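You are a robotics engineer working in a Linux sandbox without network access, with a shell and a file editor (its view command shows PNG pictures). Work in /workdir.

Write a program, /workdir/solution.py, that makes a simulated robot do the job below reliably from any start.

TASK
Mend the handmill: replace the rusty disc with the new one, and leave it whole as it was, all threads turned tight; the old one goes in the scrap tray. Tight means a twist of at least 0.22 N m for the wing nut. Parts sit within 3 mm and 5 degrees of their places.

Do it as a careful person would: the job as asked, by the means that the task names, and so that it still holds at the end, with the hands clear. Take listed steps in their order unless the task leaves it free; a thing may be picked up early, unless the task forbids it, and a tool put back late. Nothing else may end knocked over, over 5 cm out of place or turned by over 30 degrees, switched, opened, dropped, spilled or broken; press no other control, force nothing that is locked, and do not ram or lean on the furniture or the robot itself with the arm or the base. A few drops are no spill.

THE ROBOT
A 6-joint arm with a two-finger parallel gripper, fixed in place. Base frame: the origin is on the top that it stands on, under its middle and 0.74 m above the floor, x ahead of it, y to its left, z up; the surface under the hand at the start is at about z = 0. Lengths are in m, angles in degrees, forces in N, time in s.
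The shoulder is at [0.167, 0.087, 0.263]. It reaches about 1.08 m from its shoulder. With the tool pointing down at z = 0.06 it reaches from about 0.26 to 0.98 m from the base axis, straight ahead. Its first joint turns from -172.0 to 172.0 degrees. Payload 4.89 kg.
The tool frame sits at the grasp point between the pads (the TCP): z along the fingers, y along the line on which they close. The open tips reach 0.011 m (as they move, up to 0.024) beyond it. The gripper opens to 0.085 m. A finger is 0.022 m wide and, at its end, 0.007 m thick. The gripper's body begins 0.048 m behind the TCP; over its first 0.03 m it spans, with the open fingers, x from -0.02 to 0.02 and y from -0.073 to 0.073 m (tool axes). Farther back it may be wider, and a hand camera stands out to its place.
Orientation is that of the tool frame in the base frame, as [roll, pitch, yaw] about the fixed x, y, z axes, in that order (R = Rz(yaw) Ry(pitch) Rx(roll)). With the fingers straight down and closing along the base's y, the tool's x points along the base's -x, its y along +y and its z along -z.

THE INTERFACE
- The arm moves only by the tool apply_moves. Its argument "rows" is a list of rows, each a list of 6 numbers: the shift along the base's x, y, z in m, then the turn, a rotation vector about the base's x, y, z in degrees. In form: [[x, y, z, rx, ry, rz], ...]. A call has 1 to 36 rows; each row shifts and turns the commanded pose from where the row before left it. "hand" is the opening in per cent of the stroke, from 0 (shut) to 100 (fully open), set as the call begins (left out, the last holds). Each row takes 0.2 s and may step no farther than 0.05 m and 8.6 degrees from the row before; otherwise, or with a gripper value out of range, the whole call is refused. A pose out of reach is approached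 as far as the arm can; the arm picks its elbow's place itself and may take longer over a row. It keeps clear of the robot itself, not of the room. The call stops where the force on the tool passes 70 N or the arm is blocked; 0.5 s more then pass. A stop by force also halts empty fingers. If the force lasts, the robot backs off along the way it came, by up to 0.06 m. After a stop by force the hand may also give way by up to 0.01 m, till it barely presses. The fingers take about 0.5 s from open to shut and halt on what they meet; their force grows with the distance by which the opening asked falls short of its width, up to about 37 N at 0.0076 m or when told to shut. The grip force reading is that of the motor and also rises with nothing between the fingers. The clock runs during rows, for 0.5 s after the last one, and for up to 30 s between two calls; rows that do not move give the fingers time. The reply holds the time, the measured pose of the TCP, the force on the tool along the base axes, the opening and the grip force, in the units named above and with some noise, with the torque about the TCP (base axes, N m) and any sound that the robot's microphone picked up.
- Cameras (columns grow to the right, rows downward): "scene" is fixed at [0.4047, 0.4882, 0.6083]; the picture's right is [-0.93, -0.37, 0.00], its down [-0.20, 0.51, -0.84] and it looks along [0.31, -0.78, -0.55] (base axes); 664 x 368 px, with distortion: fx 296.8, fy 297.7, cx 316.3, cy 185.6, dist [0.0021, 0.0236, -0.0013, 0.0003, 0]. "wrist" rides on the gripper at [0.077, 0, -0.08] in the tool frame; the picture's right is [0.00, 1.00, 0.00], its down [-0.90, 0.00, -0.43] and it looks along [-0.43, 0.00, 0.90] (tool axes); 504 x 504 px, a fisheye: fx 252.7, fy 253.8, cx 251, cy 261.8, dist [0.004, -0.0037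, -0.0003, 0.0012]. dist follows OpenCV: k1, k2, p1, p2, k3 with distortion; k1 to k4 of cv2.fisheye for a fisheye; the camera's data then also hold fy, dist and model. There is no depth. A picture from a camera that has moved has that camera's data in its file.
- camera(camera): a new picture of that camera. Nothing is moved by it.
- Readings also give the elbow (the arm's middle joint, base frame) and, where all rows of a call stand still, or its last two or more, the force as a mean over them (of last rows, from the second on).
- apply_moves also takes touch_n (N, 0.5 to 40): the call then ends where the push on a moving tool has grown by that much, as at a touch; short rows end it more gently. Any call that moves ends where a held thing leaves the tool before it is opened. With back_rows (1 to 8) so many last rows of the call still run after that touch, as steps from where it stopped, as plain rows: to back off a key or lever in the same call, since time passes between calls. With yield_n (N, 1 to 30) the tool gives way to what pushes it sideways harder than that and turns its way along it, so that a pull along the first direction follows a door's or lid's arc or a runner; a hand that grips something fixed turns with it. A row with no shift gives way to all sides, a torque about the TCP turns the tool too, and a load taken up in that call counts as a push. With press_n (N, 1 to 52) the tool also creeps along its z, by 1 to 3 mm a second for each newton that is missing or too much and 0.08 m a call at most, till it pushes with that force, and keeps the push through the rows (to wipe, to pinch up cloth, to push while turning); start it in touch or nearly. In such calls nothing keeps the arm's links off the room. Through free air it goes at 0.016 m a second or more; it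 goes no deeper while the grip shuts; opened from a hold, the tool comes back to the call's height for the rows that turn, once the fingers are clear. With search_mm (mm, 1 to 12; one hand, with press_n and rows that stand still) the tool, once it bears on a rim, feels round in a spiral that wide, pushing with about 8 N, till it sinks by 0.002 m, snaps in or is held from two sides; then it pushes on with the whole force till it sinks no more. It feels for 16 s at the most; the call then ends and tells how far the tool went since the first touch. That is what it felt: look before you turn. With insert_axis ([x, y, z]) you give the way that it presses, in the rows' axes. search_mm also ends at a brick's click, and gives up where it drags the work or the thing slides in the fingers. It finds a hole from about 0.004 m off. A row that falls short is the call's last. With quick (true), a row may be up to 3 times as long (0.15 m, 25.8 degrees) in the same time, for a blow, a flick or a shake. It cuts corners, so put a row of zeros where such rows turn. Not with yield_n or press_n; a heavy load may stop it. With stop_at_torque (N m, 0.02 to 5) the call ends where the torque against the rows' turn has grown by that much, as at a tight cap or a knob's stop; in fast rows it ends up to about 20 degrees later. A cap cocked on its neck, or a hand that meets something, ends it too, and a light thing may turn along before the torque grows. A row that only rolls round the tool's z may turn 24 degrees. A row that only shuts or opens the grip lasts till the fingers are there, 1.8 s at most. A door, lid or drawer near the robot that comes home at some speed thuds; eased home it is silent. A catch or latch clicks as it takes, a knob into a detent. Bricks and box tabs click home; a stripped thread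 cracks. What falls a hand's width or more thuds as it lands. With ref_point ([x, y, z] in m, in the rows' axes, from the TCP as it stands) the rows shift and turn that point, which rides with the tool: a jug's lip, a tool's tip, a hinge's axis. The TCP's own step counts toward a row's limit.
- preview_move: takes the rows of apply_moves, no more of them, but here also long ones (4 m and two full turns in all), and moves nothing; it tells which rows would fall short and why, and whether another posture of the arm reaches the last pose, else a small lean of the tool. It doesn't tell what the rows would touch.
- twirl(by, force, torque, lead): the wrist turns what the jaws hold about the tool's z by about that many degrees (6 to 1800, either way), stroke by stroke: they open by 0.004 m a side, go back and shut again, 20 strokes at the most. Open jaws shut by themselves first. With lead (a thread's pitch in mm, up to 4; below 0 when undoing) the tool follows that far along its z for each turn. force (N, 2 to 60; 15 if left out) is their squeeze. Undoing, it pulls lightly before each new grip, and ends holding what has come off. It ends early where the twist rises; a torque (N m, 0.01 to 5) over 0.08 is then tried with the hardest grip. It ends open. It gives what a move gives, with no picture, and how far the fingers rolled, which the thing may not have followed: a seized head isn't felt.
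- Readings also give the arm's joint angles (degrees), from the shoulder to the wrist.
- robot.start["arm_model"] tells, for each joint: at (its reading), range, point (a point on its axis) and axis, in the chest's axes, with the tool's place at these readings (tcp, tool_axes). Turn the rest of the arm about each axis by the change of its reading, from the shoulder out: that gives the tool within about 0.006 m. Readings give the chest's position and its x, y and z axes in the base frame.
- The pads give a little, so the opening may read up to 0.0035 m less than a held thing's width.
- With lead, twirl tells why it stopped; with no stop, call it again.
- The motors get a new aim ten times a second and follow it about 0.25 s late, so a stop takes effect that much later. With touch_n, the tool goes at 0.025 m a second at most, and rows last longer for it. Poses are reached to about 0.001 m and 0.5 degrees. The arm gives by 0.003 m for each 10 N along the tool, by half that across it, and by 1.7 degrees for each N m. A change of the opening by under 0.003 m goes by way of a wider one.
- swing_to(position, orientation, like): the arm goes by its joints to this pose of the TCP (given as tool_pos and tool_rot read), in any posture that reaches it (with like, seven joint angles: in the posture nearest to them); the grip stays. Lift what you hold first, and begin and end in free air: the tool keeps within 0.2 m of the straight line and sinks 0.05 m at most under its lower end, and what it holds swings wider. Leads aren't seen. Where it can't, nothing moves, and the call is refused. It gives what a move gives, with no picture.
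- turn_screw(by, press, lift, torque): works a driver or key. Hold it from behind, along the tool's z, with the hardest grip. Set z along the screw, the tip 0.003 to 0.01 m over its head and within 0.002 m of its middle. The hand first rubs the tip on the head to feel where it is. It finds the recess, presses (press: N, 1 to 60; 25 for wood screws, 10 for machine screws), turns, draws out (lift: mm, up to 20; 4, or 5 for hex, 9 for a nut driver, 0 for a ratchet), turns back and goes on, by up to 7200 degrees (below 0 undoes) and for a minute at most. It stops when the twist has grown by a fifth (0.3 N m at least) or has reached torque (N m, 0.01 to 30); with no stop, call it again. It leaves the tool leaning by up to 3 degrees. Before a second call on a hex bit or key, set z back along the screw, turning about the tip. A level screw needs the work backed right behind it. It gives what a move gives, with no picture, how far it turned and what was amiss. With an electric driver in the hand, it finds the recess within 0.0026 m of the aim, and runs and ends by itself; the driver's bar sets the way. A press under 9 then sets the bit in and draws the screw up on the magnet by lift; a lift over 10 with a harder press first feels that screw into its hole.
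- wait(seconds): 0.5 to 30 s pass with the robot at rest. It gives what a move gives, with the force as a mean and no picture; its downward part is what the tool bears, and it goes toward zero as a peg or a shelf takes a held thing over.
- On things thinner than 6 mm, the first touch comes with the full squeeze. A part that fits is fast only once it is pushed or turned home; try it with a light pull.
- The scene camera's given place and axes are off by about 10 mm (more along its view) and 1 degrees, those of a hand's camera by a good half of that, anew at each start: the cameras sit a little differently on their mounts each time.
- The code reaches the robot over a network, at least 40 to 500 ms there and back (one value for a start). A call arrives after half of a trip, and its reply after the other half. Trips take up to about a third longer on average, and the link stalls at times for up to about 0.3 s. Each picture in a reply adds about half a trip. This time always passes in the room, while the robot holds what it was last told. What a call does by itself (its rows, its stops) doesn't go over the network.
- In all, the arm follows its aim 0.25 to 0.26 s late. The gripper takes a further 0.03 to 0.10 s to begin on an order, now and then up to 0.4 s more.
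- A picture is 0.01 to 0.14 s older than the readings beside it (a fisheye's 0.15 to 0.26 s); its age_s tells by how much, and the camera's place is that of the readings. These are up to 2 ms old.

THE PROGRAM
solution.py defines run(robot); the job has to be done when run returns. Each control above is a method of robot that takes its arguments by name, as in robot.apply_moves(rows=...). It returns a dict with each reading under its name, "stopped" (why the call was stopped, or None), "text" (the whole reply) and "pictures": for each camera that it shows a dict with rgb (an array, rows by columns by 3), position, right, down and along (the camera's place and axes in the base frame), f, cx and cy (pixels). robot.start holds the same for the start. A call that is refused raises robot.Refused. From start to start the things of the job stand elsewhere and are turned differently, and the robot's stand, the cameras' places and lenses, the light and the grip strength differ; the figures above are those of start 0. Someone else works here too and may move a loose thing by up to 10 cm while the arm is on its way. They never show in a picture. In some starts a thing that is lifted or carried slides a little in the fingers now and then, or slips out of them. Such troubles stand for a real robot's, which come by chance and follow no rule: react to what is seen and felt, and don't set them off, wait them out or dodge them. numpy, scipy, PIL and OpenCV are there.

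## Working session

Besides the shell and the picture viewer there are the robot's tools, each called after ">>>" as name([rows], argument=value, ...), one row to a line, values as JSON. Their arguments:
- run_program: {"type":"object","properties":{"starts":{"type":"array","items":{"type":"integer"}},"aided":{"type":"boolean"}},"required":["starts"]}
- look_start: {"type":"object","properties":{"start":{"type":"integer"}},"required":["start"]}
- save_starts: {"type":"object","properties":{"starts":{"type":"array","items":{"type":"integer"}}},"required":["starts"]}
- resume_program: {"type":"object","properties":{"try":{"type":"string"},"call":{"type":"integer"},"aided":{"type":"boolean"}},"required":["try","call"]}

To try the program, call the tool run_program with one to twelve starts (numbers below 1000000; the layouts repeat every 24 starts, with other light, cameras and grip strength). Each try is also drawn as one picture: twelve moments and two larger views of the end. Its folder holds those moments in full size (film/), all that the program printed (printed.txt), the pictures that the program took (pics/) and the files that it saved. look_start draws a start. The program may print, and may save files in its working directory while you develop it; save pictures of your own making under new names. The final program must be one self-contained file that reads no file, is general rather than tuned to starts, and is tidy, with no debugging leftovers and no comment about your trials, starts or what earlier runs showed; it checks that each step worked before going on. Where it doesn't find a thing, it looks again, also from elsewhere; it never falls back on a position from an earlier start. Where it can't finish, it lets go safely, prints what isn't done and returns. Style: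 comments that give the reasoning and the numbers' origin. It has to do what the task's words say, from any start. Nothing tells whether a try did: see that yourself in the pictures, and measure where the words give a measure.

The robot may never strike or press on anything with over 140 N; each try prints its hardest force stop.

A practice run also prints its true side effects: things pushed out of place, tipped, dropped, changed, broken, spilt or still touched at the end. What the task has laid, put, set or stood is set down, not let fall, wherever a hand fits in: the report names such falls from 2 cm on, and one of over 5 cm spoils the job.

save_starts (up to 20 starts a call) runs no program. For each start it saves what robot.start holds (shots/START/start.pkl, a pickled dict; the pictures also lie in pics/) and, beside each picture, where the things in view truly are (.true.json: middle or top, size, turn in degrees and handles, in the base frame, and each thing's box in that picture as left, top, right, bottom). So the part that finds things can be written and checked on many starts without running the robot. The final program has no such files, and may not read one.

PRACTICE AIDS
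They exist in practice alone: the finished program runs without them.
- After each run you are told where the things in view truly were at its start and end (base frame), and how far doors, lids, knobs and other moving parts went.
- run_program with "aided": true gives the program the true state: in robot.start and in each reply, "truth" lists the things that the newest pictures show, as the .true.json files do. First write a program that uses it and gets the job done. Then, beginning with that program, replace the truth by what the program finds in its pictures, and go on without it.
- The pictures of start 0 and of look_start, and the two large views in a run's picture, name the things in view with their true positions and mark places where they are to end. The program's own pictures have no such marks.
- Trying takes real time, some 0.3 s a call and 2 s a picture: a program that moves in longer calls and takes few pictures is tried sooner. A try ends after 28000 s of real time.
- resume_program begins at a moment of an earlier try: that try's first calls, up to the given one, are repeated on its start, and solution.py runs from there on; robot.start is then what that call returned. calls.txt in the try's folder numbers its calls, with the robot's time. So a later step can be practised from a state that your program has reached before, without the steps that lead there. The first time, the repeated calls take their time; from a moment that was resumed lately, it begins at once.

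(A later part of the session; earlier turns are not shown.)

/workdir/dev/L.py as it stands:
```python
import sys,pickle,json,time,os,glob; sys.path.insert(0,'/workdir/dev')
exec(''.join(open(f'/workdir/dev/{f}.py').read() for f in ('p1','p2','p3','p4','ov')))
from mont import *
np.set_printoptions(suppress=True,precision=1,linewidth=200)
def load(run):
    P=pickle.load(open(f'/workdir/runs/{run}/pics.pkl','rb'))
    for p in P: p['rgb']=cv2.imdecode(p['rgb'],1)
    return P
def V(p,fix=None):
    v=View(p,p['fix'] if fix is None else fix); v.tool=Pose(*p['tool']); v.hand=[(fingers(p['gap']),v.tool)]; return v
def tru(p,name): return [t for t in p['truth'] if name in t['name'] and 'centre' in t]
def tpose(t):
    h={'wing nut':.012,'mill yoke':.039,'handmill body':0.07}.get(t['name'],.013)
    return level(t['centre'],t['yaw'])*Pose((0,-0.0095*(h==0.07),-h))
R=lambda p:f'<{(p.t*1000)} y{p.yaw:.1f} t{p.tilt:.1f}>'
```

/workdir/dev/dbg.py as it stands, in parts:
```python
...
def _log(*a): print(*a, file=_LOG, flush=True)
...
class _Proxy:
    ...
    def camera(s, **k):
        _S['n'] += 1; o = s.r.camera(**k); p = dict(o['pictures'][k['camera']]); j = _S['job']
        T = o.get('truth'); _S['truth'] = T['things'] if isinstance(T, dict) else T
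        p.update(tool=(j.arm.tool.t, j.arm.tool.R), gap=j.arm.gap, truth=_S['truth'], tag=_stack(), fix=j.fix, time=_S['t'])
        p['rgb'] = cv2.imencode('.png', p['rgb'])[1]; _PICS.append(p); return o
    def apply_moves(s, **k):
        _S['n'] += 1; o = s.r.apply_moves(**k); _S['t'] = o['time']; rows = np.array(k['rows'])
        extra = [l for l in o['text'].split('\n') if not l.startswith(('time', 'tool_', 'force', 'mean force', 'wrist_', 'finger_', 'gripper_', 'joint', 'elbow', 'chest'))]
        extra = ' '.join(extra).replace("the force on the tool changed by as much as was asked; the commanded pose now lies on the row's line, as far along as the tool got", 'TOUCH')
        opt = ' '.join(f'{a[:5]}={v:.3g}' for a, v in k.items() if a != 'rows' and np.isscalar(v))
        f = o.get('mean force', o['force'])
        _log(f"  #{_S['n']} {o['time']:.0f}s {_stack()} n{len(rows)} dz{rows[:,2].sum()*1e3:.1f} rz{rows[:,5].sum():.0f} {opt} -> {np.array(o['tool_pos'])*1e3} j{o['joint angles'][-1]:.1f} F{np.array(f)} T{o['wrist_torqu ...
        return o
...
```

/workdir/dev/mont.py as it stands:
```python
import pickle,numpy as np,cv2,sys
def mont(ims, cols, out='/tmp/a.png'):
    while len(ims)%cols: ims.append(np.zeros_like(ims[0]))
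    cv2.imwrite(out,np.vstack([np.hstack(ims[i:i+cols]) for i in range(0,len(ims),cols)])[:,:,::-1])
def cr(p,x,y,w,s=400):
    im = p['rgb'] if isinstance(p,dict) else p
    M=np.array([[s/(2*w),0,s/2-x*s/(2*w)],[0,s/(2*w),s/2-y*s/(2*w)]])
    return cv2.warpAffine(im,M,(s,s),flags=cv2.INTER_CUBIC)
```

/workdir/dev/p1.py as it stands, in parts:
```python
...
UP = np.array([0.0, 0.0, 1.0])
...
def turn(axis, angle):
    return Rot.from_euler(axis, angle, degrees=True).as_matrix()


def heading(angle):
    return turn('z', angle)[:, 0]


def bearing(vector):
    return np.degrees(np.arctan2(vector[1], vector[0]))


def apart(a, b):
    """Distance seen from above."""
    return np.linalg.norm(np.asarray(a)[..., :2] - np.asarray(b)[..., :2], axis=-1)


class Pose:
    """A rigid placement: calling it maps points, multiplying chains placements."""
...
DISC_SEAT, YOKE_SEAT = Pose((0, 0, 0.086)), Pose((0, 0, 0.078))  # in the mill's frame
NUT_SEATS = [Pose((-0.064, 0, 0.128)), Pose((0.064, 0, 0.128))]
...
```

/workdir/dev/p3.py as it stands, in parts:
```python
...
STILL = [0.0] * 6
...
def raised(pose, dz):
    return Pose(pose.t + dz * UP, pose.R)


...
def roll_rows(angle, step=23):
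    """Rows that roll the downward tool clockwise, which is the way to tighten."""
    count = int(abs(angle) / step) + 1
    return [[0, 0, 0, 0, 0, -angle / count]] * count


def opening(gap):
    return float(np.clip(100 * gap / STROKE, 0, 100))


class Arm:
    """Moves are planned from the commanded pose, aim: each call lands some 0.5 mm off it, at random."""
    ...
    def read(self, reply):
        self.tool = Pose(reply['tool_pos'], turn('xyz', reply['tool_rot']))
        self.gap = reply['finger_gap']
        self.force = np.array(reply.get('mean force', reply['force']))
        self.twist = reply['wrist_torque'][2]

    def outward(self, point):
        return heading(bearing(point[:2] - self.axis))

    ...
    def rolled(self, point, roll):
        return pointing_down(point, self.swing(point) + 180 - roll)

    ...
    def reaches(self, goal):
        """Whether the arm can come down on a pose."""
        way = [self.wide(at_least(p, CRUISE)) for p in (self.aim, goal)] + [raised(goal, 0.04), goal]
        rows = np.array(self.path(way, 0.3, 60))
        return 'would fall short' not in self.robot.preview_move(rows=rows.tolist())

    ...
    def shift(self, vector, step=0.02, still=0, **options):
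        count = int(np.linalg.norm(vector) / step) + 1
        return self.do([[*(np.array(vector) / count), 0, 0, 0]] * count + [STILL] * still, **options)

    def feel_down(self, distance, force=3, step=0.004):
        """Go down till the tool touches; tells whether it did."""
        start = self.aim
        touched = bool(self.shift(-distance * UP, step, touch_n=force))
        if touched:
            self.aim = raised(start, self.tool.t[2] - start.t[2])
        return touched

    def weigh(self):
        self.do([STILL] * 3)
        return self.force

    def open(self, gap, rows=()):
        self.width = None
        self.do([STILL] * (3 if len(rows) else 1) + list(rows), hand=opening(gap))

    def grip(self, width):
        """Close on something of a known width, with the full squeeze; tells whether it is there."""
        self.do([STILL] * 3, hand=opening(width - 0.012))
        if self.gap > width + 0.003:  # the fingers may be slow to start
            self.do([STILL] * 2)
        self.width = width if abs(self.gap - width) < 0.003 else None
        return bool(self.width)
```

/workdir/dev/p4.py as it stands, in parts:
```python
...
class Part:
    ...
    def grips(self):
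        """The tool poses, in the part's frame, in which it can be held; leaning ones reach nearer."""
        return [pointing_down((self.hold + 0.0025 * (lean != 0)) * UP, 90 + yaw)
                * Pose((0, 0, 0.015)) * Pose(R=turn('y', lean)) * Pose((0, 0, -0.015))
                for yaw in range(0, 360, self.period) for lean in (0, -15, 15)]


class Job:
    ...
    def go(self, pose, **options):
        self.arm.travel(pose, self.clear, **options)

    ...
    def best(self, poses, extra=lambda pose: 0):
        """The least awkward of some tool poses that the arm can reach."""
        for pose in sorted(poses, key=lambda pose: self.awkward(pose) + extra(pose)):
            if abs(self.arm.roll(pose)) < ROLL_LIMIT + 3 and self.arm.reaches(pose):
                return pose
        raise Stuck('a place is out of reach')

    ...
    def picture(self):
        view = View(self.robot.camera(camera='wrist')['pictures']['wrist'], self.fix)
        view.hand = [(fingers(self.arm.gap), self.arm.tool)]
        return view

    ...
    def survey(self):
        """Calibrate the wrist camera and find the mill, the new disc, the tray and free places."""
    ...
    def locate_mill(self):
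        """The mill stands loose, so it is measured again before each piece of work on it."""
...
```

```bash
cd /workdir && cut -c1-900 runs/017_start0/log.txt; echo; tail -n +18 runs/017_start3/log.txt | cut -c1-200 | head -44
```

```text
{'at': [-50.84, -7.32, 0.0, 103.37, 96.05, 90.0, -50.84], 'range': [[-170.0, 170.0], [-95.0, 112.0], [0.0, 0.0], [2.0, 164.0], [-66.0, 273.0], [-170.0, 170.0], [-175.0, 175.0]], 'point': [[0.06, 0.0, 0.0], [0.167, 0.0871, 0.0], [0.167, 0.0871, 0.0], [0.0312, 0.0464, 0.4216], [0.2774, -0.2559, 0.3803], [0.3759, -0.1756, 0.3803], [0.439, -0.2532, 0.2803]], 'axis': [[0.0, 0.0, 1.0], [0.7754, 0.6315, 0.0], [0.0, 0.0, 0.0], [0.7754, 0.6315, 0.0], [-0.7754, -0.6315, 0.0], [-0.6315, 0.7754, 0.0], [0.0, 0.0, -1.0]], 'slides': [False, False, False, False, False, False, False], 'tcp': [0.439, -0.2532, 0.1382], 'tool_axes': [[-1.0, 0.0, 0.0], [0.0, 1.0, 0.0], [0.0, 0.0, -1.0]]}
time: 0.0
tool_pos: [0.439, -0.2531, 0.4012]
tool_rot: [-180.0, 0.0, 180.0]
force: [-0.7, -0.4, -0.2]
wrist_torque: [0.0, 0.01, -0.01]
finger_gap: 0.085
gripper_force: 0.1
joint angles: [-50.8, -7.3, 0.0, 103.4, 96.1, 90.0, -50.8]
elbow: [0.0277, 0.0452, 0.6859]
chest position: [-0.0001, 0.0001, 0.2628]
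chest axes: [[1.0, 0.0, 0.0], [0.0, 1.0, 0.0], [0.0, 0.0, 1.0]]
0.212 0.153 -100 {'stopped': None, 'text': "would fall short: row 3 (row 3: the arm would meet the robot's body; short by 0.01 m and 0.0 degrees; no clear posture reaches the last pose from here; it does with the tool turned by [-10.0, 11.0, 0.0] degrees about the base axes)", 'would fall short': "row 3 (row 3: the arm would meet the robot's body; short by 0.01 m and 0.0 degrees; no clear posture reaches the last pose from here; it does with the tool turned by [-10.0, 11.0, 0.0] degrees about the base axes)", 'pictures': {}}
0.2 0.153 -100 {'stopped': None, 'text': "would fall short: row 2, 3 (row 2: the arm would meet the robot's body; short by 0.012 m and 0.0 degrees; no clear posture reaches the last pose from here; it does with the tool turned by [-15.0, 2.0, 0.0] degrees about the base axes)", 'would fall short': "row 2, 3 (row 2: the arm would meet the robot's body; short by 0.012 m and 0.0 degrees; no clear posture reaches the last pose from here; it does with the tool turned by [-15.0, 2.0, 0.0] degrees about the base axes)", 'pictures': {}}
0.18 0.153 100 {'stopped': None, 'text': "would fall short: row 4, 5 (row 4: the arm would meet the robot's body; short by 0.032 m and 0.0 degrees; no clear posture reaches the last pose from here; it does with the tool turned by [-3.0, 15.0, 0.0] degrees about the base axes)", 'would fall short': "row 4, 5 (row 4: the arm would meet the robot's body; short by 0.032 m and 0.0 degrees; no clear posture reaches the last pose from here; it does with the tool turned by [-3.0, 15.0, 0.0] degrees about the base axes)", 'pictures': {}}
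0.212 0.153 0 {'stopped': None, 'text': "would fall short: row 2, 3 (row 2: the arm would meet the robot's body; short by 0.009 m and 0.0 degrees; no clear posture reaches the last pose from here; it does with the tool turned by [-8.0, 13.0, 0.0] degrees about the base axes)", 'would fall short': "row 2, 3 (row 2: the arm would meet the robot's body; short by 0.009 m and 0.0 degrees; no clear posture reaches the last pose from here; it does with the tool turned by [-8.0, 13.0, 0.0] degrees about the base axes)", 'pictures': {}}
0.26 0.03 90 {'stopped': None, 'text': "would fall short: row 4, 5 (row 4: the arm would meet the robot's body; short by 0.02 m and 0.0 degrees; no clear posture reaches the last pose from here; it does with the tool turned by [11.0, 10.0, 0.0] degrees about the base axes)", 'would fall short': "row 4, 5 (row 4: the arm would meet the robot's body; short by 0.02 m and 0.0 degrees; no clear posture reaches the last pose from here; it does with the tool turned by [11.0, 10.0, 0.0] degrees about the base axes)", 'pictures': {}}
-1 0.32 0.03 [(-82, -106), (-82, -106), (-82, -106)]
-1 0.32 0.13 [(-85, -109), (-84, -108), (-84, -108)]
-1 0.32 0.2 [(-85, -109), (-84, -108), (-85, -109)]
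-1 0.32 0.33 [(-85, -109), (-84, -108), (-85, -109)]
-1 0.37 0.03 [(-85, -106), (-84, -105), (-84, -105)]
-1 0.37 0.13 [(-85, -106), (-84, -105), (-84, -105)]
-1 0.37 0.2 [(-85, -106), (-85, -106), (-85, -106)]
-1 0.37 0.33 [(-85, -106), (-85, -106), (-85, -106)]
-1 0.43 0.03 [(-90, -108), (-90, -108), (-90, -108)]
-1 0.43 0.13 [(-91, -109), (-91, -109), (-91, -109)]
-1 0.43 0.2 [(-91, -109), (-91, -109), (-91, -109)]
-1 0.43 0.33 [(-90, -108), (-90, -108), (-90, -108)]
-1 0.5 0.03 [(-93, -108), (-93, -108), (-93, -108)]
-1 0.5 0.13 [(-95, -110), (-95, -110), (-95, -110)]
-1 0.5 0.2 [(-99, -114), (-99, -114), (-99, -114)]
-1 0.5 0.33 [(-99, -114), (-99, -114), (-99, -114)]
-1 0.65 0.03 [(-97, -109), (-97, -109), (-98, -110)]
-1 0.65 0.13 [(-97, -109), (-97, -109), (-98, -110)]
-1 0.65 0.2 [(-97, -109), (-97, -109), (-98, -110)]
-1 0.65 0.33 [(-96, -108), (-96, -108), (-96, -108)]
1 0.32 0.03 [(84, 59), (83, 58), (83, 58)]
1 0.32 0.13 [(84, 59), (83, 58), (83, 58)]
1 0.32 0.2 [(59, 35), (58, 34), (58, 34)]
1 0.32 0.33 [(55, 31), (55, 31), (55, 31)]
1 0.37 0.03 [(93, 72), (91, 70), (91, 70)]
1 0.37 0.13 [(93, 72), (91, 70), (91, 70)]
1 0.37 0.2 [(93, 72), (91, 70), (91, 70)]
1 0.37 0.33 [(58, 37), (58, 37), (58, 37)]
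1 0.43 0.03 [(169, 151), (169, 151), (169, 151)]
1 0.43 0.13 [(169, 151), (169, 151), (169, 151)]
1 0.43 0.2 [(169, 151), (169, 151), (169, 151)]
1 0.43 0.33 [(169, 151), (169, 151), (169, 151)]
1 0.5 0.03 [(169, 154), (169, 154), (169, 154)]
1 0.5 0.13 [(169, 154), (169, 154), (169, 154)]
1 0.5 0.2 [(169, 154), (169, 154), (169, 154)]
1 0.5 0.33 [(169, 154), (169, 154), (169, 154)]
1 0.65 0.03 [(169, 157), (169, 157), (169, 157)]
1 0.65 0.13 [(169, 157), (169, 157), (169, 157)]
1 0.65 0.2 [(169, 157), (169, 157), (169, 157)]
1 0.65 0.33 [(169, 157), (169, 157), (169, 157)]
{'stopped': None, 'text': "would fall short: row 2, 3, 4 (row 2: the arm would meet the robot's body; short by 0.087 m and 20.0 degrees; no clear posture reaches the last pose from here; it does with the tool turned by [7.0, 13.0, 0.0] degrees about the base axes)", 'would fall short': "row 2, 3, 4 (row 2: the arm would meet the robot's body; short by 0.087 m and 20.0 degrees; no clear posture reaches the last pose from here; it does with the tool turned by [7.0, 13.0, 0.0] degrees about the base axes)", 'pictures': {}}
time: 203.6
tool_pos: [0.439, -0.2531, 0.4012]
tool_rot: [-180.0, 0.0, 180.0]
force: [-0.1, -0.7, -0.5]
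mean force: [0.24, 0.3, -0.08]
wrist_torque: [0.03, 0.0, -0.02]
finger_gap: 0.085
gripper_force: 0.1
joint angles: [-50.8, -7.3, 0.0, 103.4, 96.1, 90.0, -50.8]
elbow: [0.0277, 0.0452, 0.6859]
joints allow a turn about the tool's z of: [220.0, -120.0]
chest position: [-0.0001, 0.0001, 0.2628]
chest axes: [[1.0, 0.0, 0.0], [0.0, 1.0, 0.0], [0.0, 0.0, 1.0]]
['stopped', 'text', 'time', 'tool_pos', 'tool_rot', 'force', 'mean force', 'wrist_torque', 'finger_gap', 'gripper_force', 'joint angles', 'elbow', "joints allow a turn about the tool's z of", 'chest position', 'chest axes', 'pictures']
time: 205.4
tool_pos: [0.439, -0.2531, 0.4012]
tool_rot: [-180.0, 0.0, 180.0]
force: [-0.5, -0.4, 0.5]
mean force: [-0.22, 0.13, -0.05]
wrist_torque: [-0.01, 0.02, -0.01]
finger_gap: 0.085
gripper_force: 0.1
joint angles: [-50.8, -7.3, 0.0, 103.4, 96.1, 90.0, -50.8]
elbow: [0.0277, 0.0452, 0.6859]
chest position: [-0.0001, 0.0001, 0.2628]
chest axes: [[1.0, 0.0, 0.0], [0.0, 1.0, 0.0], [0.0, 0.0, 1.0]]

-1 0.32 0.03 [(-82, -106), (-82, -106), (-82, -106)]
-1 0.32 0.13 [(-82, -106), (-83, -107), (-83, -107)]
-1 0.32 0.2 [(-82, -106), (-83, -107), (-83, -107)]
-1 0.32 0.33 [(-85, -109), (-84, -108), (-85, -109)]
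-1 0.37 0.03 [(-83, -104), (-84, -105), (-84, -105)]
-1 0.37 0.13 [(-83, -104), (-84, -105), (-84, -105)]
-1 0.37 0.2 [(-83, -104), (-84, -105), (-84, -105)]
-1 0.37 0.33 [(-85, -106), (-85, -106), (-85, -106)]
-1 0.43 0.03 [(-90, -108), (-90, -108), (-90, -108)]
-1 0.43 0.13 [(-91, -109), (-91, -109), (-91, -109)]
-1 0.43 0.2 [(-91, -109), (-91, -109), (-91, -109)]
-1 0.43 0.33 [(-90, -108), (-90, -108), (-90, -108)]
-1 0.5 0.03 [(-93, -108), (-93, -108), (-93, -108)]
-1 0.5 0.13 [(-96, -111), (-95, -110), (-95, -110)]
-1 0.5 0.2 [(-99, -114), (-99, -114), (-99, -114)]
-1 0.5 0.33 [(-99, -114), (-99, -114), (-99, -114)]
-1 0.65 0.03 [(-96, -108), (-96, -108), (-96, -108)]
-1 0.65 0.13 [(-96, -108), (-96, -108), (-96, -108)]
-1 0.65 0.2 [(-96, -108), (-96, -108), (-96, -108)]
-1 0.65 0.33 [(-96, -108), (-96, -108), (-96, -108)]
1 0.32 0.03 [(88, 63), (88, 63), (88, 63)]
1 0.32 0.13 [(88, 63), (88, 63), (88, 63)]
1 0.32 0.2 [(59, 35), (59, 35), (59, 35)]
1 0.32 0.33 [(55, 31), (55, 31), (55, 31)]
1 0.37 0.03 [(169, 148), (169, 148), (169, 148)]
1 0.37 0.13 [(169, 148), (169, 148), (169, 148)]
1 0.37 0.2 [(169, 148), (169, 148), (169, 148)]
1 0.37 0.33 [(59, 38), (59, 38), (59, 38)]
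1 0.43 0.03 [(169, 151), (169, 151), (169, 151)]
1 0.43 0.13 [(169, 151), (169, 151), (169, 151)]
1 0.43 0.2 [(169, 151), (169, 151), (169, 151)]
1 0.43 0.33 [(169, 151), (169, 151), (169, 151)]
1 0.5 0.03 [(169, 154), (169, 154), (169, 154)]
1 0.5 0.13 [(169, 154), (169, 154), (169, 154)]
1 0.5 0.2 [(169, 154), (169, 154), (169, 154)]
1 0.5 0.33 [(169, 154), (169, 154), (169, 154)]
1 0.65 0.03 [(169, 157), (169, 157), (169, 157)]
1 0.65 0.13 [(169, 157), (169, 157), (169, 157)]
1 0.65 0.2 [(169, 157), (169, 157), (169, 157)]
1 0.65 0.33 [(169, 157), (169, 157), (169, 157)]
{'stopped': None, 'text': "would fall short: row 2, 3, 4 (row 2: the arm would meet the robot's body; short by 0.06 m and 59.0 degrees; no clear posture reaches the last pose from here; it does with t
time: 121.5
tool_pos: [0.0235, -0.4884, 0.3448]
tool_rot: [180.0, 0.0, 180.0]
```

View /workdir/runs/016_start0/film.png

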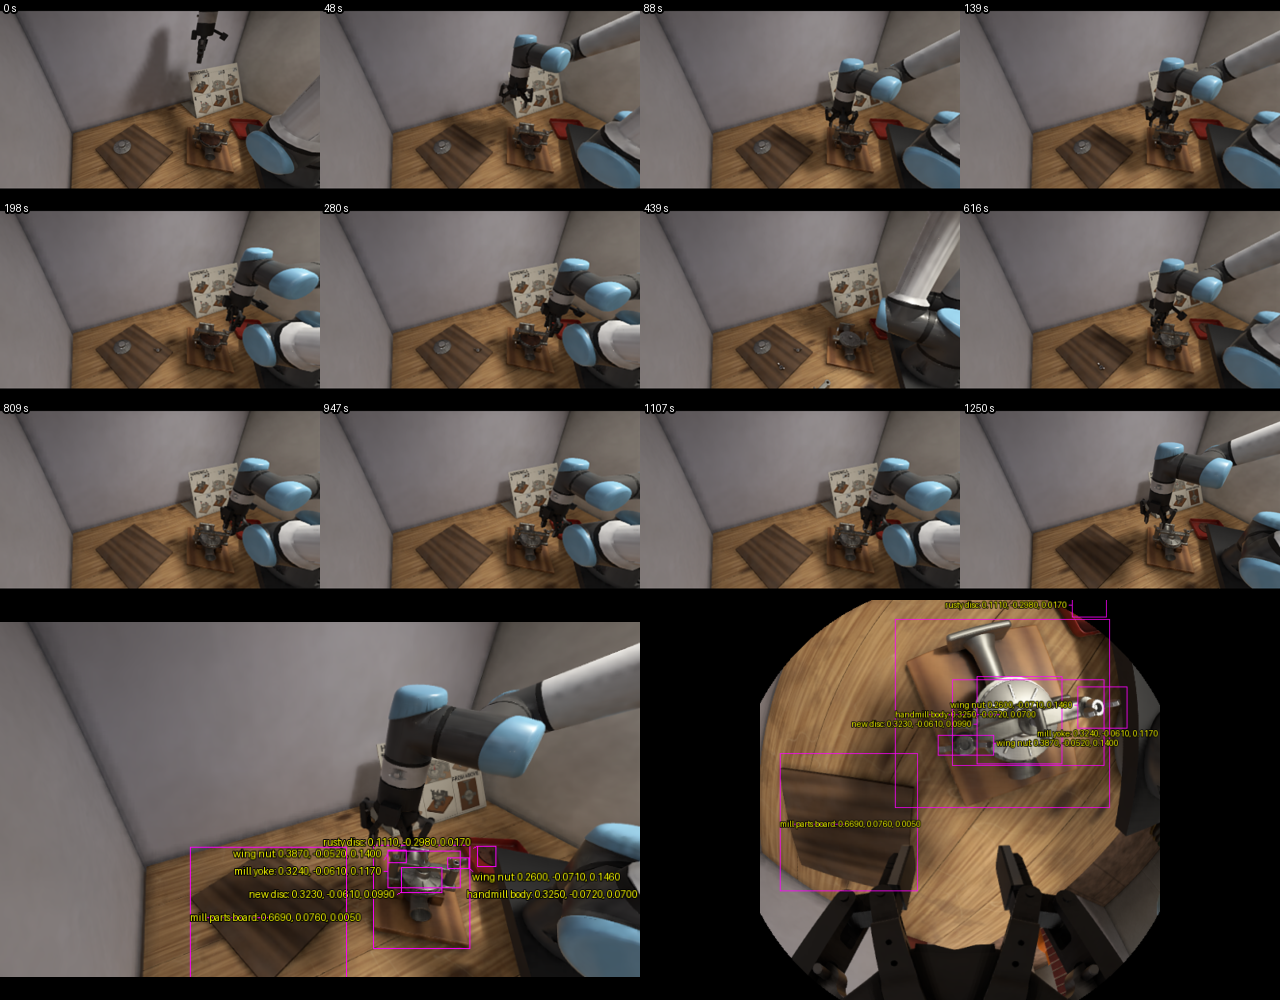

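```bash
cd /workdir && python3 - <<'E'
exec(open('/workdir/dev/L.py').read())
for s in range(24):
    T={}
    for k in (s,s+24):
      for f in glob.glob(f'shots/{k}/pics/*.true.json')+glob.glob(f'shots/{k}/*.true.json'):
        j=json.load(open(f)); j=j['things'] if isinstance(j,dict) else j
        for t in j:
            c=t.get('centre') or t.get('top') or t.get('middle')
            if c is not None and k==s or c is not None and t['name'] not in T: T.setdefault(t['name'],set()).add(tuple(c))
    def pol(c):
        r=np.hypot(c[0]-.06,c[1]); b=bearing((c[0]-.06,c[1])); return f'{r*1e3:.0f}@{b:.0f}/{b-np.degrees(np.arcsin(.1333/r)):.0f}'
    print(s,' '.join(f"{n.split()[-1] if 'disc' not in n else n.split()[0]}:{','.join(pol(c) for c in list(T[n])[:2 if 'nut' in n else 1])}" for n in ('wing nut','rusty disc','new disc','scrap tray','mill parts board') if n in T))
E
cat > /tmp/probe.py <<'E'
def run(robot):
    arm = Arm(robot); out=open('log.txt','w')
    P=lambda *a: print(*a,file=out,flush=True)
    rolls=range(-165,166,15)
    for b in (-19,):
      for z in (.151,.163):
        for r in (.205,.215,.225,.235,.245,.255,.265,.275):
            P(b,z,r,''.join('.#'[arm.reaches(arm.rolled(np.r_[arm.axis,z]+r*heading(b),k))] for k in rolls))
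    for lean in (-15,-8,8,15):
        for r in (.205,.215):
            P('leany',lean,r,''.join('.#'[arm.reaches(arm.rolled(np.r_[arm.axis,.151]+r*heading(-19),k)* Pose((0, 0, 0.015)) * Pose(R=turn('y', lean)) * Pose((0, 0, -0.015)))] for k in rolls))
E
cat dev/p1.py dev/p2.py dev/p3.py /tmp/probe.py > solution.py
```

```text
0 nut:332@-9/-33,214@-20/-59 rusty:273@-14/-43 new:677@7/-5 tray:287@-80/-108
1 nut:413@-19/-38,361@-2/-23 rusty:383@-11/-31 new:292@36/9 tray:636@-27/-40
2 nut:556@74/60,448@82/64 rusty:500@77/62 new:359@93/71 tray:741@68/58
3 nut:324@-50/-74,427@-62/-80 rusty:373@-57/-78 new:347@-8/-31 tray:615@-75/-88
4 nut:296@9/-18,387@-6/-26 rusty:339@1/-23 new:413@51/32 tray:553@-22/-36
5 nut:343@6/-17,217@1/-37 rusty:280@4/-24 new:531@20/6 tray:289@-58/-85
6 nut:232@30/-5,354@38/16 rusty:292@35/8 new:533@54/40 tray:275@-36/-65 board:524@71/56
7 nut:390@-17/-37,511@-22/-37 rusty:450@-20/-37 new:384@16/-4 tray:747@-29/-39 board:354@40/18
8 nut:431@-35/-53,303@-33/-59 rusty:367@-34/-55 new:790@-26/-36 tray:278@-88/-116
9 nut:327@-12/-36,455@-12/-29 rusty:391@-12/-32 new:340@49/26 tray:638@-24/-36
10 nut:449@-35/-53,394@-51/-71 rusty:418@-43/-61 new:687@-27/-39 tray:289@-79/-106 board:712@-21/-32
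11 nut:472@29/13,344@30/7 rusty:407@30/10 new:412@88/69 tray:656@21/9 board:361@86/65
12 nut:412@-10/-29,483@-24/-40 rusty:444@-18/-35 new:409@22/3 tray:722@-25/-36
13 nut:418@-17/-36,529@-25/-40 rusty:472@-22/-38 new:452@11/-6 tray:704@-32/-43
14 nut:465@-62/-78,338@-59/-82 rusty:401@-60/-80 new:368@-4/-25 tray:643@-76/-88 board:342@-0/-23
15 nut:328@-5/-29,266@-27/-57 rusty:292@-15/-42 new:506@-0/-16 tray:308@-61/-87
16 
17 nut:374@-47/-68,482@-38/-54 rusty:426@-42/-60 new:715@-32/-43 tray:274@-77/-106 board:694@-21/-33
18 nut:429@-46/-64,527@-36/-50 rusty:476@-40/-56 new:696@-29/-40 tray:299@-73/-100
19 nut:311@-34/-59,434@-28/-46 rusty:372@-31/-52 new:683@-31/-42 tray:289@-77/-104
20 nut:323@-35/-59,432@-24/-42 rusty:376@-29/-50 new:586@-20/-33 tray:318@-72/-97 board:661@-19/-31
21 nut:467@-26/-43,405@-12/-31 rusty:433@-19/-37 new:419@26/7 tray:738@-26/-37 board:279@30/2
22 nut:460@-44/-61,354@-54/-76 rusty:405@-48/-67 new:661@-22/-34 tray:290@-85/-112
23 nut:363@-49/-71,429@-33/-51 rusty:392@-41/-60 new:730@-29/-40 tray:291@-79/-106
```

>>> run_program(starts=[0], aided=true)

```text
start 0: the program ran to its end; ended at 132 s after 552 calls; force stops 0; side effects: none; picture: runs/018_start0/film.png
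truly, at the start (base frame, m): handmill body middle [0.326, -0.073, 0.07], turned -172.0 degrees; new disc middle [0.732, 0.078, 0.023], turned 100.0 degrees; mill yoke middle [0.325, -0.064, 0.117], turned -172.0 degrees; wing nut middle [0.388, -0.054, 0.14], turned -172.0 degrees; wing nut middle [0.261, -0.073, 0.14], turned -172.0 degrees; rusty disc middle [0.325, -0.064, 0.099], turned -172.0 degrees; scrap tray top [0.109, -0.283, 0.004], turned -164.0 degrees; mill leaflet middle [0.314, -0.506, 0.133], turned -136.0 degrees
truly, at the end (base frame, m): handmill body middle [0.326, -0.073, 0.07], turned -172.0 degrees; new disc middle [0.732, 0.078, 0.023], turned 100.0 degrees; mill yoke middle [0.325, -0.064, 0.117], turned -172.0 degrees; wing nut middle [0.388, -0.054, 0.14], turned -172.0 degrees; wing nut middle [0.261, -0.073, 0.14], turned -172.0 degrees; rusty disc middle [0.325, -0.064, 0.099], turned -172.0 degrees; scrap tray top [0.109, -0.283, 0.004], turned -164.0 degrees; mill leaflet middle [0.314, -0.506, 0.133], turned -136.0 degrees
```

```bash
cd /workdir && cat runs/018_start0/log.txt
```

```text
-19 0.151 0.205 .......................
-19 0.151 0.215 .......................
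-19 0.151 0.225 ##########...#########.
-19 0.151 0.235 #######################
-19 0.151 0.245 #######################
-19 0.151 0.255 #######################
-19 0.151 0.265 #######################
-19 0.151 0.275 #######################
-19 0.163 0.205 ...................#...
-19 0.163 0.215 ##########....########.
-19 0.163 0.225 ##########...#########.
-19 0.163 0.235 #######################
-19 0.163 0.245 #######################
-19 0.163 0.255 #######################
-19 0.163 0.265 #######################
-19 0.163 0.275 #######################
leany -15 0.205 ###.............#######
leany -15 0.215 ###.............######.
leany -8 0.205 ##...............######
leany -8 0.215 ###.............######.
leany 8 0.205 .....#####.............
leany 8 0.215 ....########..#........
leany 15 0.205 ....########...........
leany 15 0.215 ....###########........
```

```bash
cd /workdir && sed -n '284,290p' runs/016_start1/calls.txt; cat > /tmp/probe.py <<'E'
def run(robot):
    out=open('log.txt','w')
    P=lambda *a: print(*a,file=out,flush=True)
    np.set_printoptions(precision=2,suppress=True,linewidth=200)
    P(robot.start['text'])
    o=robot.apply_moves(rows=roll_rows(20,6))
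    for k in range(32):
        o=robot.apply_moves(rows=roll_rows(3.9,2)); T=[o['wrist_torque']]; extra=[l for l in o['text'].split('\n') if 'sound' in l or 'crack' in l or 'stop' in l]
        for i in range(5):
            o=robot.apply_moves(rows=[STILL]); T.append(o['wrist_torque']);extra+=[l for l in o['text'].split('\n') if 'sound' in l or 'crack' in l or 'stop' in l]
        T=np.array(T)
        P(o['joint angles'][-1],T[:,2],round(T[:,2].mean(),2),T[:,:2].std(0),o['force'],o['finger_gap'],extra)
        if T[:,2].mean()>1.6: break
    o=robot.apply_moves(rows=[STILL]*3+[[0,0,.02,0,0,0]]*2,hand=66)
E
cat dev/p1.py dev/p2.py dev/p3.py /tmp/probe.py > solution.py
```

```text
284 562.1 s apply_moves
285 569.1 s apply_moves
286 572.4 s apply_moves
287 573.7 s apply_moves
288 575.5 s apply_moves
289 576.5 s apply_moves
290 577.4 s apply_moves
```

>>> resume_program(try="016_start1", call=287, aided=true)

```text
start 1: the program ran to its end; ended at 728 s after 194 calls; force stops 0; side effects: none; picture: runs/019_start1/film.png
truly, at the start (base frame, m): handmill body middle [0.446, -0.07, 0.07], turned -76.0 degrees; new disc middle [0.297, 0.171, 0.023], turned 9.0 degrees; mill yoke middle [0.436, -0.072, 0.117], turned -76.0 degrees; wing nut middle [0.421, -0.01, 0.14], turned -76.0 degrees; wing nut middle [0.451, -0.134, 0.14], turned -76.0 degrees; rusty disc middle [0.436, -0.072, 0.099], turned -76.0 degrees; scrap tray top [0.624, -0.293, 0.004], turned -63.0 degrees; scrap tray middle [0.624, -0.293, 0.014], turned -63.0 degrees
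truly, at the end (base frame, m): handmill body middle [0.444, -0.068, 0.07], turned -76.0 degrees; new disc middle [0.434, -0.071, 0.099], turned 15.0 degrees; mill yoke middle [0.434, -0.069, 0.117], turned -76.0 degrees; wing nut middle [0.419, -0.008, 0.14], turned -151.0 degrees; wing nut middle [0.512, 0.163, 0.012], turned 140.0 degrees; rusty disc middle [0.625, -0.293, 0.017], turned -90.0 degrees; scrap tray top [0.624, -0.293, 0.004], turned -63.0 degrees; mill leaflet middle [0.794, -0.006, 0.133], turned -45.0 degrees; mill parts board middle [0.197, 0.248, 0.005], turned -52.0 degrees; scrap tray middle [0.624, -0.293, 0.014], turned -63.0 degrees
```

```bash
cd /workdir && cat runs/019_start1/log.txt
```

```text
time: 569.7
tool_pos: [0.4185, -0.008, 0.1533]
tool_rot: [-179.9, -0.5, 168.6]
force: [-1.3, -2.9, 1.4]
mean force: [-1.01, -1.91, 1.3]
wrist_torque: [0.07, -0.01, 0.0]
finger_gap: 0.0422
gripper_force: 41.0
joint angles: [-23.1, -3.7, 0.0, 141.7, 137.5, 90.2, -11.7]
elbow: [0.0365, 0.016, 0.6844]
joints allow a turn about the tool's z of: [180.0, -160.0]
chest position: [-0.0001, -0.0, 0.2629]
chest axes: [[1.0, 0.0, 0.0], [0.0, 1.0, 0.0], [0.0, 0.0, 1.0]]
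12.1 [0.07 0.02 0.04 0.08 0.04 0.05] 0.05 [0.09 0.04] [0.2, 0.2, -0.2] 0.0422 []
15.7 [0.11 0.04 0.03 0.08 0.01 0.05] 0.05 [0.1  0.04] [2.6, 3.1, 2.7] 0.0422 []
19.5 [0.13 0.16 0.08 0.06 0.09 0.06] 0.1 [0.07 0.02] [1.1, 2.9, 2.3] 0.0414 []
24.0 [ 0.24  0.13  0.14  0.13  0.18 -0.07] 0.12 [0.14 0.08] [1.3, 0.5, 1.8] 0.0414 []
27.8 [ 0.28  0.1   0.28 -0.11 -0.14  0.16] 0.1 [0.14 0.16] [1.7, 0.5, 1.0] 0.0414 []
31.7 [0.33 0.18 0.24 0.27 0.16 0.16] 0.22 [0.07 0.08] [1.5, 0.6, 1.4] 0.0414 []
35.3 [ 0.34  0.03  0.06  0.18  0.01 -0.04] 0.1 [0.14 0.17] [-2.1, 2.0, 0.2] 0.0414 []
39.1 [ 0.36  0.19 -0.03  0.2   0.33  0.19] 0.21 [0.11 0.2 ] [1.1, 3.8, 1.0] 0.0414 []
42.7 [ 0.4   0.33 -0.02  0.05  0.05  0.03] 0.14 [0.09 0.26] [2.6, 1.7, 0.5] 0.0419 []
46.8 [0.5  0.54 0.26 0.09 0.14 0.2 ] 0.29 [0.05 0.17] [-0.1, -0.5, -0.3] 0.0419 []
51.0 [0.47 0.24 0.09 0.19 0.28 0.27] 0.26 [0.06 0.14] [6.0, 2.0, -1.7] 0.0419 []
54.6 [0.32 0.29 0.09 0.18 0.07 0.02] 0.16 [0.05 0.23] [4.4, 0.4, 0.2] 0.0419 []
58.8 [ 0.18  0.11  0.11 -0.06 -0.19 -0.23] -0.01 [0.06 0.2 ] [0.5, 3.7, 2.6] 0.0416 []
62.8 [ 0.03 -0.03 -0.08 -0.21 -0.05 -0.22] -0.09 [0.05 0.15] [2.3, 2.7, 1.6] 0.0405 []
66.7 [-0.11 -0.1  -0.16 -0.11 -0.14 -0.11] -0.12 [0.02 0.09] [0.2, 0.0, 2.1] 0.04 []
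71.0 [-0.26 -0.32 -0.31 -0.25 -0.3  -0.22] -0.28 [0.04 0.12] [1.4, -0.5, -0.8] 0.0386 []
74.6 [-0.23 -0.21 -0.21 -0.22 -0.28 -0.29] -0.24 [0.02 0.05] [3.1, -1.8, -0.4] 0.0374 []
78.1 [-0.05 -0.05 -0.08 -0.06 -0.07 -0.1 ] -0.07 [0.01 0.03] [9.6, 4.6, 0.3] 0.0312 []
81.8 [ 0.01 -0.02 -0.01  0.   -0.03  0.  ] -0.01 [0.01 0.02] [0.4, 0.2, 0.6] 0.0302 ['stopped in row 2: the held thing left the tool; the commanded pose is now the measured one']
85.5 [-0.03 -0.03  0.03  0.04 -0.01  0.02] 0.0 [0.02 0.01] [0.2, 0.5, 0.1] 0.0302 []
89.6 [ 0.03  0.    0.04 -0.03  0.04  0.01] 0.02 [0.02 0.01] [-1.3, 0.0, 0.3] 0.0302 []
93.3 [ 0.02 -0.02 -0.01  0.    0.    0.02] 0.0 [0.02 0.02] [1.2, -0.6, -0.1] 0.0302 []
97.1 [ 0.    0.01  0.    0.    0.01 -0.01] 0.0 [0.01 0.01] [0.7, 0.3, -0.4] 0.0302 []
101.1 [ 0.01  0.   -0.01  0.05 -0.01 -0.03] 0.0 [0.01 0.01] [0.9, 0.1, -0.2] 0.0302 []
104.9 [ 0.02  0.    0.01  0.04  0.03 -0.02] 0.01 [0.02 0.02] [0.1, 0.0, -0.3] 0.0302 []
109.0 [-0.03  0.    0.02 -0.02 -0.03  0.  ] -0.01 [0.03 0.01] [-1.3, -0.4, 0.3] 0.0302 []
112.7 [-0.01  0.04  0.01 -0.01  0.    0.01] 0.01 [0.03 0.01] [-0.7, 0.4, -0.6] 0.0302 []
116.7 [ 0.01 -0.02 -0.05  0.   -0.01  0.01] -0.01 [0.02 0.01] [-0.6, 0.2, 0.3] 0.0302 []
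120.7 [ 0.01 -0.01  0.    0.    0.02  0.  ] 0.0 [0.02 0.02] [-0.3, 0.4, 0.2] 0.0302 []
124.4 [ 0.03 -0.02  0.02 -0.01  0.02  0.01] 0.01 [0.01 0.01] [0.8, -0.1, -0.1] 0.0302 []
128.4 [ 0.01  0.02 -0.01  0.01 -0.02  0.  ] 0.0 [0.02 0.02] [0.7, 0.7, -0.5] 0.0302 []
132.5 [0.   0.04 0.01 0.   0.02 0.  ] 0.01 [0.01 0.02] [0.0, 0.7, -0.3] 0.0302 []
```

```bash
cd /workdir && cat > /tmp/probe.py <<'E'
def run(robot):
    out=open('log.txt','w')
    P=lambda *a: print(*a,file=out,flush=True)
    np.set_printoptions(precision=2,suppress=True,linewidth=200)
    o=robot.apply_moves(rows=roll_rows(-90),hand=66)
    o=robot.apply_moves(rows=[STILL]*3,hand=opening(0.020))
    P(o['text'])
    o=robot.apply_moves(rows=roll_rows(30,6))
    for k in range(32):
        o=robot.apply_moves(rows=roll_rows(2.9,2)); T=[o['wrist_torque']]; extra=[l for l in o['text'].split('\n') if 'sound' in l or 'crack' in l or 'stop' in l]
        for i in range(3):
            o=robot.apply_moves(rows=[STILL]); T.append(o['wrist_torque']);extra+=[l for l in o['text'].split('\n') if 'sound' in l or 'crack' in l or 'stop' in l]
        T=np.array(T); tr=''
        if T[:,2].mean()>0.06:
            tr=robot.camera(camera='wrist')['truth']; tr=tr['things'] if isinstance(tr,dict) else tr
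            tr=[(t['name'][:6],t['yaw']) for t in tr if t['name'] in('wing nut','handmill body')]
        P(o['joint angles'][-1],T[:,2],round(T[:,2].mean(),2),T[:,:2].std(0),o['force'],o['finger_gap'],o['gripper_force'],extra,tr)
        if T[:,2].mean()>1.6: break
    o=robot.apply_moves(rows=[STILL]*3+[[0,0,.02,0,0,0]]*2,hand=66)
E
cat dev/p1.py dev/p2.py dev/p3.py /tmp/probe.py > solution.py
```

```text
(no output)
```

>>> resume_program(try="016_start1", call=287, aided=true)

```text
start 1: the program ran to its end; ended at 686 s after 155 calls; force stops 0; side effects: none; picture: runs/020_start1/film.png
truly, at the start (base frame, m): handmill body middle [0.446, -0.07, 0.07], turned -76.0 degrees; new disc middle [0.297, 0.171, 0.023], turned 9.0 degrees; mill yoke middle [0.436, -0.072, 0.117], turned -76.0 degrees; wing nut middle [0.421, -0.01, 0.14], turned -76.0 degrees; wing nut middle [0.451, -0.134, 0.14], turned -76.0 degrees; rusty disc middle [0.436, -0.072, 0.099], turned -76.0 degrees; scrap tray top [0.624, -0.293, 0.004], turned -63.0 degrees; scrap tray middle [0.624, -0.293, 0.014], turned -63.0 degrees
truly, at the end (base frame, m): handmill body middle [0.445, -0.068, 0.07], turned -76.0 degrees; new disc middle [0.435, -0.071, 0.099], turned 15.0 degrees; mill yoke middle [0.434, -0.069, 0.117], turned -76.0 degrees; wing nut middle [0.419, -0.008, 0.14], turned 179.0 degrees; wing nut middle [0.512, 0.163, 0.012], turned 140.0 degrees; rusty disc middle [0.625, -0.293, 0.017], turned -90.0 degrees; scrap tray top [0.624, -0.293, 0.004], turned -63.0 degrees; mill leaflet middle [0.794, -0.006, 0.133], turned -45.0 degrees; mill parts board middle [0.197, 0.248, 0.005], turned -52.0 degrees; scrap tray middle [0.624,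 -0.293, 0.014], turned -63.0 degrees
```

```bash
cd /workdir && cat runs/020_start1/log.txt
```

```text
time: 572.4
tool_pos: [0.4186, -0.0079, 0.1528]
tool_rot: [-179.6, -0.5, -101.2]
force: [0.6, 0.6, -0.9]
mean force: [0.04, -0.1, 0.09]
wrist_torque: [0.02, 0.01, -0.02]
finger_gap: 0.0204
gripper_force: 0.0
joint angles: [-22.9, -3.9, 0.0, 142.3, 138.9, 90.4, -101.7]
elbow: [0.034, 0.017, 0.6892]
joints allow a turn about the tool's z of: [270.0, -70.0]
chest position: [-0.0001, -0.0, 0.2629]
chest axes: [[1.0, 0.0, 0.0], [0.0, 1.0, 0.0], [0.0, 0.0, 1.0]]
-68.4 [0.04 0.04 0.01 0.01] 0.02 [0.01 0.01] [0.9, 0.3, -0.5] 0.0204 0.5 [] 
-65.8 [0.03 0.03 0.02 0.  ] 0.02 [0.01 0.01] [1.1, -0.5, -0.2] 0.0204 0.4 [] 
-62.7 [ 0.01 -0.02  0.01  0.03] 0.01 [0.02 0.01] [1.1, -0.3, 0.4] 0.0204 0.7 [] 
-59.7 [ 0.02  0.04 -0.02  0.05] 0.02 [0.02 0.01] [-0.5, -0.4, -0.1] 0.0204 0.5 [] 
-56.9 [0.03 0.01 0.06 0.  ] 0.02 [0.01 0.03] [0.5, -0.8, 0.1] 0.0204 0.6 [] 
-53.8 [-0.01  0.01  0.04  0.03] 0.02 [0.03 0.01] [0.3, -0.5, 1.5] 0.0207 0.8 [] 
-51.1 [0.05 0.04 0.   0.  ] 0.02 [0.01 0.01] [1.3, -0.8, -0.2] 0.0207 0.9 [] 
-48.0 [0.04 0.03 0.06 0.05] 0.04 [0.01 0.02] [1.2, 0.1, -0.1] 0.0209 2.2 [] 
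-45.2 [0.07 0.08 0.09 0.06] 0.08 [0.01 0.03] [2.7, -2.0, 0.1] 0.0209 2.4 [] [('handmi', -76.0), ('wing n', -123.0), ('wing n', 140.0)]
-43.0 [0.09 0.11 0.09 0.08] 0.09 [0.02 0.02] [3.9, -1.1, -1.0] 0.0208 1.9 [] [('handmi', -76.0), ('wing n', -125.0), ('wing n', 140.0)]
-39.6 [0.06 0.   0.03 0.  ] 0.02 [0.02 0.02] [0.7, -1.0, -1.0] 0.0197 0.4 [] 
-36.9 [0.07 0.06 0.07 0.05] 0.06 [0.03 0.03] [1.3, 0.5, -1.0] 0.0205 2.6 [] [('handmi', -76.0), ('wing n', -132.0), ('wing n', 140.0)]
-33.9 [0.14 0.18 0.1  0.12] 0.14 [0.02 0.03] [-2.0, -2.0, 0.1] 0.0211 3.2 [] [('handmi', -76.0), ('wing n', -134.0), ('wing n', 140.0)]
-31.1 [0.17 0.16 0.12 0.09] 0.14 [0.03 0.04] [0.0, 0.5, -0.6] 0.0211 3.8 [] [('handmi', -76.0), ('wing n', -137.0), ('wing n', 140.0)]
-28.3 [0.19 0.16 0.17 0.14] 0.16 [0.03 0.03] [-0.5, -1.0, 0.4] 0.0213 4.8 [] [('handmi', -76.0), ('wing n', -139.0), ('wing n', 140.0)]
-25.5 [0.24 0.23 0.19 0.15] 0.2 [0.03 0.02] [-0.1, 0.1, 0.6] 0.0216 5.8 [] [('handmi', -76.0), ('wing n', -141.0), ('wing n', 140.0)]
-22.5 [0.22 0.21 0.16 0.2 ] 0.2 [0.03 0.01] [0.1, 0.1, -2.8] 0.0216 5.1 [] [('handmi', -76.0), ('wing n', -144.0), ('wing n', 140.0)]
-19.7 [0.32 0.25 0.25 0.21] 0.26 [0.04 0.  ] [0.3, -1.0, -0.7] 0.022 7.1 [] [('handmi', -76.0), ('wing n', -147.0), ('wing n', 140.0)]
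-16.9 [0.38 0.3  0.23 0.22] 0.28 [0.02 0.03] [-0.4, -0.9, -0.1] 0.0224 7.8 [] [('handmi', -76.0), ('wing n', -149.0), ('wing n', 140.0)]
-13.9 [0.41 0.33 0.27 0.26] 0.32 [0.05 0.08] [1.1, -1.2, -0.5] 0.0224 8.4 [] [('handmi', -76.0), ('wing n', -152.0), ('wing n', 140.0)]
-11.3 [0.49 0.39 0.35 0.36] 0.4 [0.06 0.08] [-0.7, -1.0, 0.0] 0.0228 8.9 [] [('handmi', -76.0), ('wing n', -154.0), ('wing n', 140.0)]
-8.2 [0.53 0.45 0.37 0.31] 0.42 [0.05 0.06] [-0.1, -0.5, 0.3] 0.0228 10.1 [] [('handmi', -76.0), ('wing n', -157.0), ('wing n', 140.0)]
-5.5 [0.6  0.52 0.42 0.39] 0.48 [0.05 0.06] [0.1, -0.1, -0.7] 0.0231 10.7 [] [('handmi', -76.0), ('wing n', -159.0), ('wing n', 140.0)]
-2.8 [0.65 0.55 0.43 0.39] 0.5 [0.05 0.06] [1.2, -0.3, -0.3] 0.0231 11.3 [] [('handmi', -76.0), ('wing n', -161.0), ('wing n', 140.0)]
0.5 [0.7  0.61 0.47 0.46] 0.56 [0.03 0.1 ] [2.8, -3.1, 0.9] 0.0239 12.7 [] [('handmi', -76.0), ('wing n', -164.0), ('wing n', 140.0)]
2.8 [0.8  0.69 0.55 0.55] 0.65 [0.06 0.07] [4.6, -0.3, -2.3] 0.0237 13.8 [] [('handmi', -76.0), ('wing n', -166.0), ('wing n', 140.0)]
5.5 [0.82 0.67 0.61 0.56] 0.66 [0.05 0.13] [3.0, -0.1, 0.7] 0.0247 14.4 [] [('handmi', -76.0), ('wing n', -168.0), ('wing n', 140.0)]
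8.4 [0.89 0.67 0.6  0.52] 0.67 [0.03 0.09] [-1.3, 0.9, 3.5] 0.0247 15.3 [] [('handmi', -76.0), ('wing n', -171.0), ('wing n', 140.0)]
11.2 [1.04 0.81 0.75 0.68] 0.82 [0.01 0.12] [2.1, -0.9, -4.6] 0.0249 16.8 [] [('handmi', -76.0), ('wing n', -173.0), ('wing n', 140.0)]
14.2 [1.08 0.88 0.75 0.68] 0.85 [0.03 0.17] [1.7, -2.3, -1.6] 0.0247 17.6 [] [('handmi', -76.0), ('wing n', -176.0), ('wing n', 140.0)]
17.1 [1.04 0.93 0.75 0.74] 0.86 [0.03 0.11] [4.2, -5.3, -5.2] 0.0254 18.6 [] [('handmi', -76.0), ('wing n', -179.0), ('wing n', 140.0)]
19.7 [1.2  0.98 0.88 0.78] 0.96 [0.02 0.19] [1.4, -1.5, -2.7] 0.0258 19.0 [] [('handmi', -76.0), ('wing n', 179.0), ('wing n', 140.0)]
```

```bash
cd /workdir && cat > /tmp/probe.py <<'E'
def mend(self):
    arm=self.arm
    self.survey(); self.locate_mill()
    goal = self.best([self.mill * YOKE_SEAT * grip for grip in self.yoke.grips()])
    self.go(raised(goal, 0.03), hand=opening(0.026))
    arm.feel_down(0.03, 5, 0.005); arm.grip(0.008); arm.weigh()
    for k in range(8):
        arm.shift(0.001*UP, still=2)
        if arm.force[2]<-12: break
    near=min((self.mill(s.t) for s in NUT_SEATS),key=lambda p:apart(p,arm.axis))
    for k in range(10):
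        arm.shift(0.003*arm.outward(near),0.0016, still=2)
        if k%3==0:
            self.picture(); _log([t for t in _S['truth'] if 'body' in t['name']])
    arm.shift(-0.004*UP, still=2)
    arm.open(0.026); arm.shift(0.04*UP); self.locate_mill()
Job.mend=mend
E
cat dev/p1.py dev/p2.py dev/p3.py dev/p4.py dev/dbg.py /tmp/probe.py > solution.py
```

```text
(no output)
```

>>> run_program(starts=[0,5,6], aided=true)

```text
start 0: the program ran to its end; ended at 83 s after 54 calls; force stops 0; side effects: none; picture: runs/021_start0/film.png
truly, at the start (base frame, m): handmill body middle [0.326, -0.073, 0.07], turned -172.0 degrees; new disc middle [0.732, 0.078, 0.023], turned 100.0 degrees; mill yoke middle [0.325, -0.064, 0.117], turned -172.0 degrees; wing nut middle [0.388, -0.054, 0.14], turned -172.0 degrees; wing nut middle [0.261, -0.073, 0.14], turned -172.0 degrees; rusty disc middle [0.325, -0.064, 0.099], turned -172.0 degrees; scrap tray top [0.109, -0.283, 0.004], turned -164.0 degrees; mill leaflet middle [0.314, -0.506, 0.133], turned -136.0 degrees
truly, at the end (base frame, m): handmill body middle [0.351, -0.081, 0.07], turned -174.0 degrees; new disc middle [0.732, 0.078, 0.023], turned 100.0 degrees; mill yoke middle [0.35, -0.072, 0.117], turned -174.0 degrees; wing nut middle [0.414, -0.065, 0.14], turned -174.0 degrees; wing nut middle [0.287, -0.078, 0.14], turned -174.0 degrees; rusty disc middle [0.35, -0.071, 0.099], turned -174.0 degrees; scrap tray top [0.109, -0.283, 0.004], turned -164.0 degrees; scrap tray middle [0.109, -0.283, 0.014], turned -164.0 degrees; mill leaflet middle [0.314, -0.506, 0.133], turned -136.0 degrees; mill parts board middle [0.669, 0.076, 0.005], turned -113.0 degrees
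t 82.2 calls 54

start 5: the program ran to its end; ended at 73 s after 53 calls; force stops 0; side effects: none; picture: runs/021_start5/film.png
truly, at the start (base frame, m): handmill body middle [0.342, 0.011, 0.07], turned -165.0 degrees; new disc middle [0.558, 0.185, 0.022], turned -28.0 degrees; mill yoke middle [0.339, 0.02, 0.117], turned -165.0 degrees; wing nut middle [0.401, 0.037, 0.14], turned -165.0 degrees; wing nut middle [0.277, 0.004, 0.14], turned -165.0 degrees; rusty disc middle [0.339, 0.02, 0.099], turned -165.0 degrees; scrap tray top [0.214, -0.245, 0.004], turned -144.0 degrees
truly, at the end (base frame, m): handmill body middle [0.366, 0.012, 0.07], turned -167.0 degrees; new disc middle [0.558, 0.185, 0.022], turned -28.0 degrees; mill yoke middle [0.364, 0.022, 0.117], turned -167.0 degrees; wing nut middle [0.426, 0.036, 0.14], turned -167.0 degrees; wing nut middle [0.301, 0.008, 0.14], turned -167.0 degrees; rusty disc middle [0.363, 0.022, 0.099], turned -167.0 degrees; scrap tray top [0.214, -0.245, 0.004], turned -144.0 degrees; scrap tray middle [0.214, -0.245, 0.014], turned -144.0 degrees; mill leaflet middle [0.408, -0.38, 0.133], turned -133.0 degrees
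t 72.6 calls 53

start 6: the program ran to its end; ended at 96 s after 53 calls; force stops 0; side effects: none; picture: runs/021_start6/film.png
truly, at the start (base frame, m): handmill body middle [0.307, 0.162, 0.07], turned -127.0 degrees; new disc middle [0.37, 0.434, 0.023], turned 79.0 degrees; mill yoke middle [0.299, 0.168, 0.117], turned -127.0 degrees; wing nut middle [0.338, 0.219, 0.14], turned -127.0 degrees; wing nut middle [0.261, 0.116, 0.14], turned -127.0 degrees; rusty disc middle [0.299, 0.168, 0.099], turned -127.0 degrees; scrap tray top [0.283, -0.161, 0.004], turned -99.0 degrees; mill parts board middle [0.229, 0.496, 0.005], turned -97.0 degrees
truly, at the end (base frame, m): handmill body middle [0.326, 0.178, 0.07], turned -129.0 degrees; new disc middle [0.37, 0.434, 0.023], turned 79.0 degrees; mill yoke middle [0.319, 0.185, 0.117], turned -129.0 degrees; wing nut middle [0.359, 0.234, 0.14], turned -129.0 degrees; wing nut middle [0.278, 0.135, 0.14], turned -129.0 degrees; rusty disc middle [0.318, 0.185, 0.099], turned -129.0 degrees; scrap tray top [0.283, -0.161, 0.004], turned -99.0 degrees; mill parts board middle [0.229, 0.496, 0.005], turned -97.0 degrees
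t 95.5 calls 53
```

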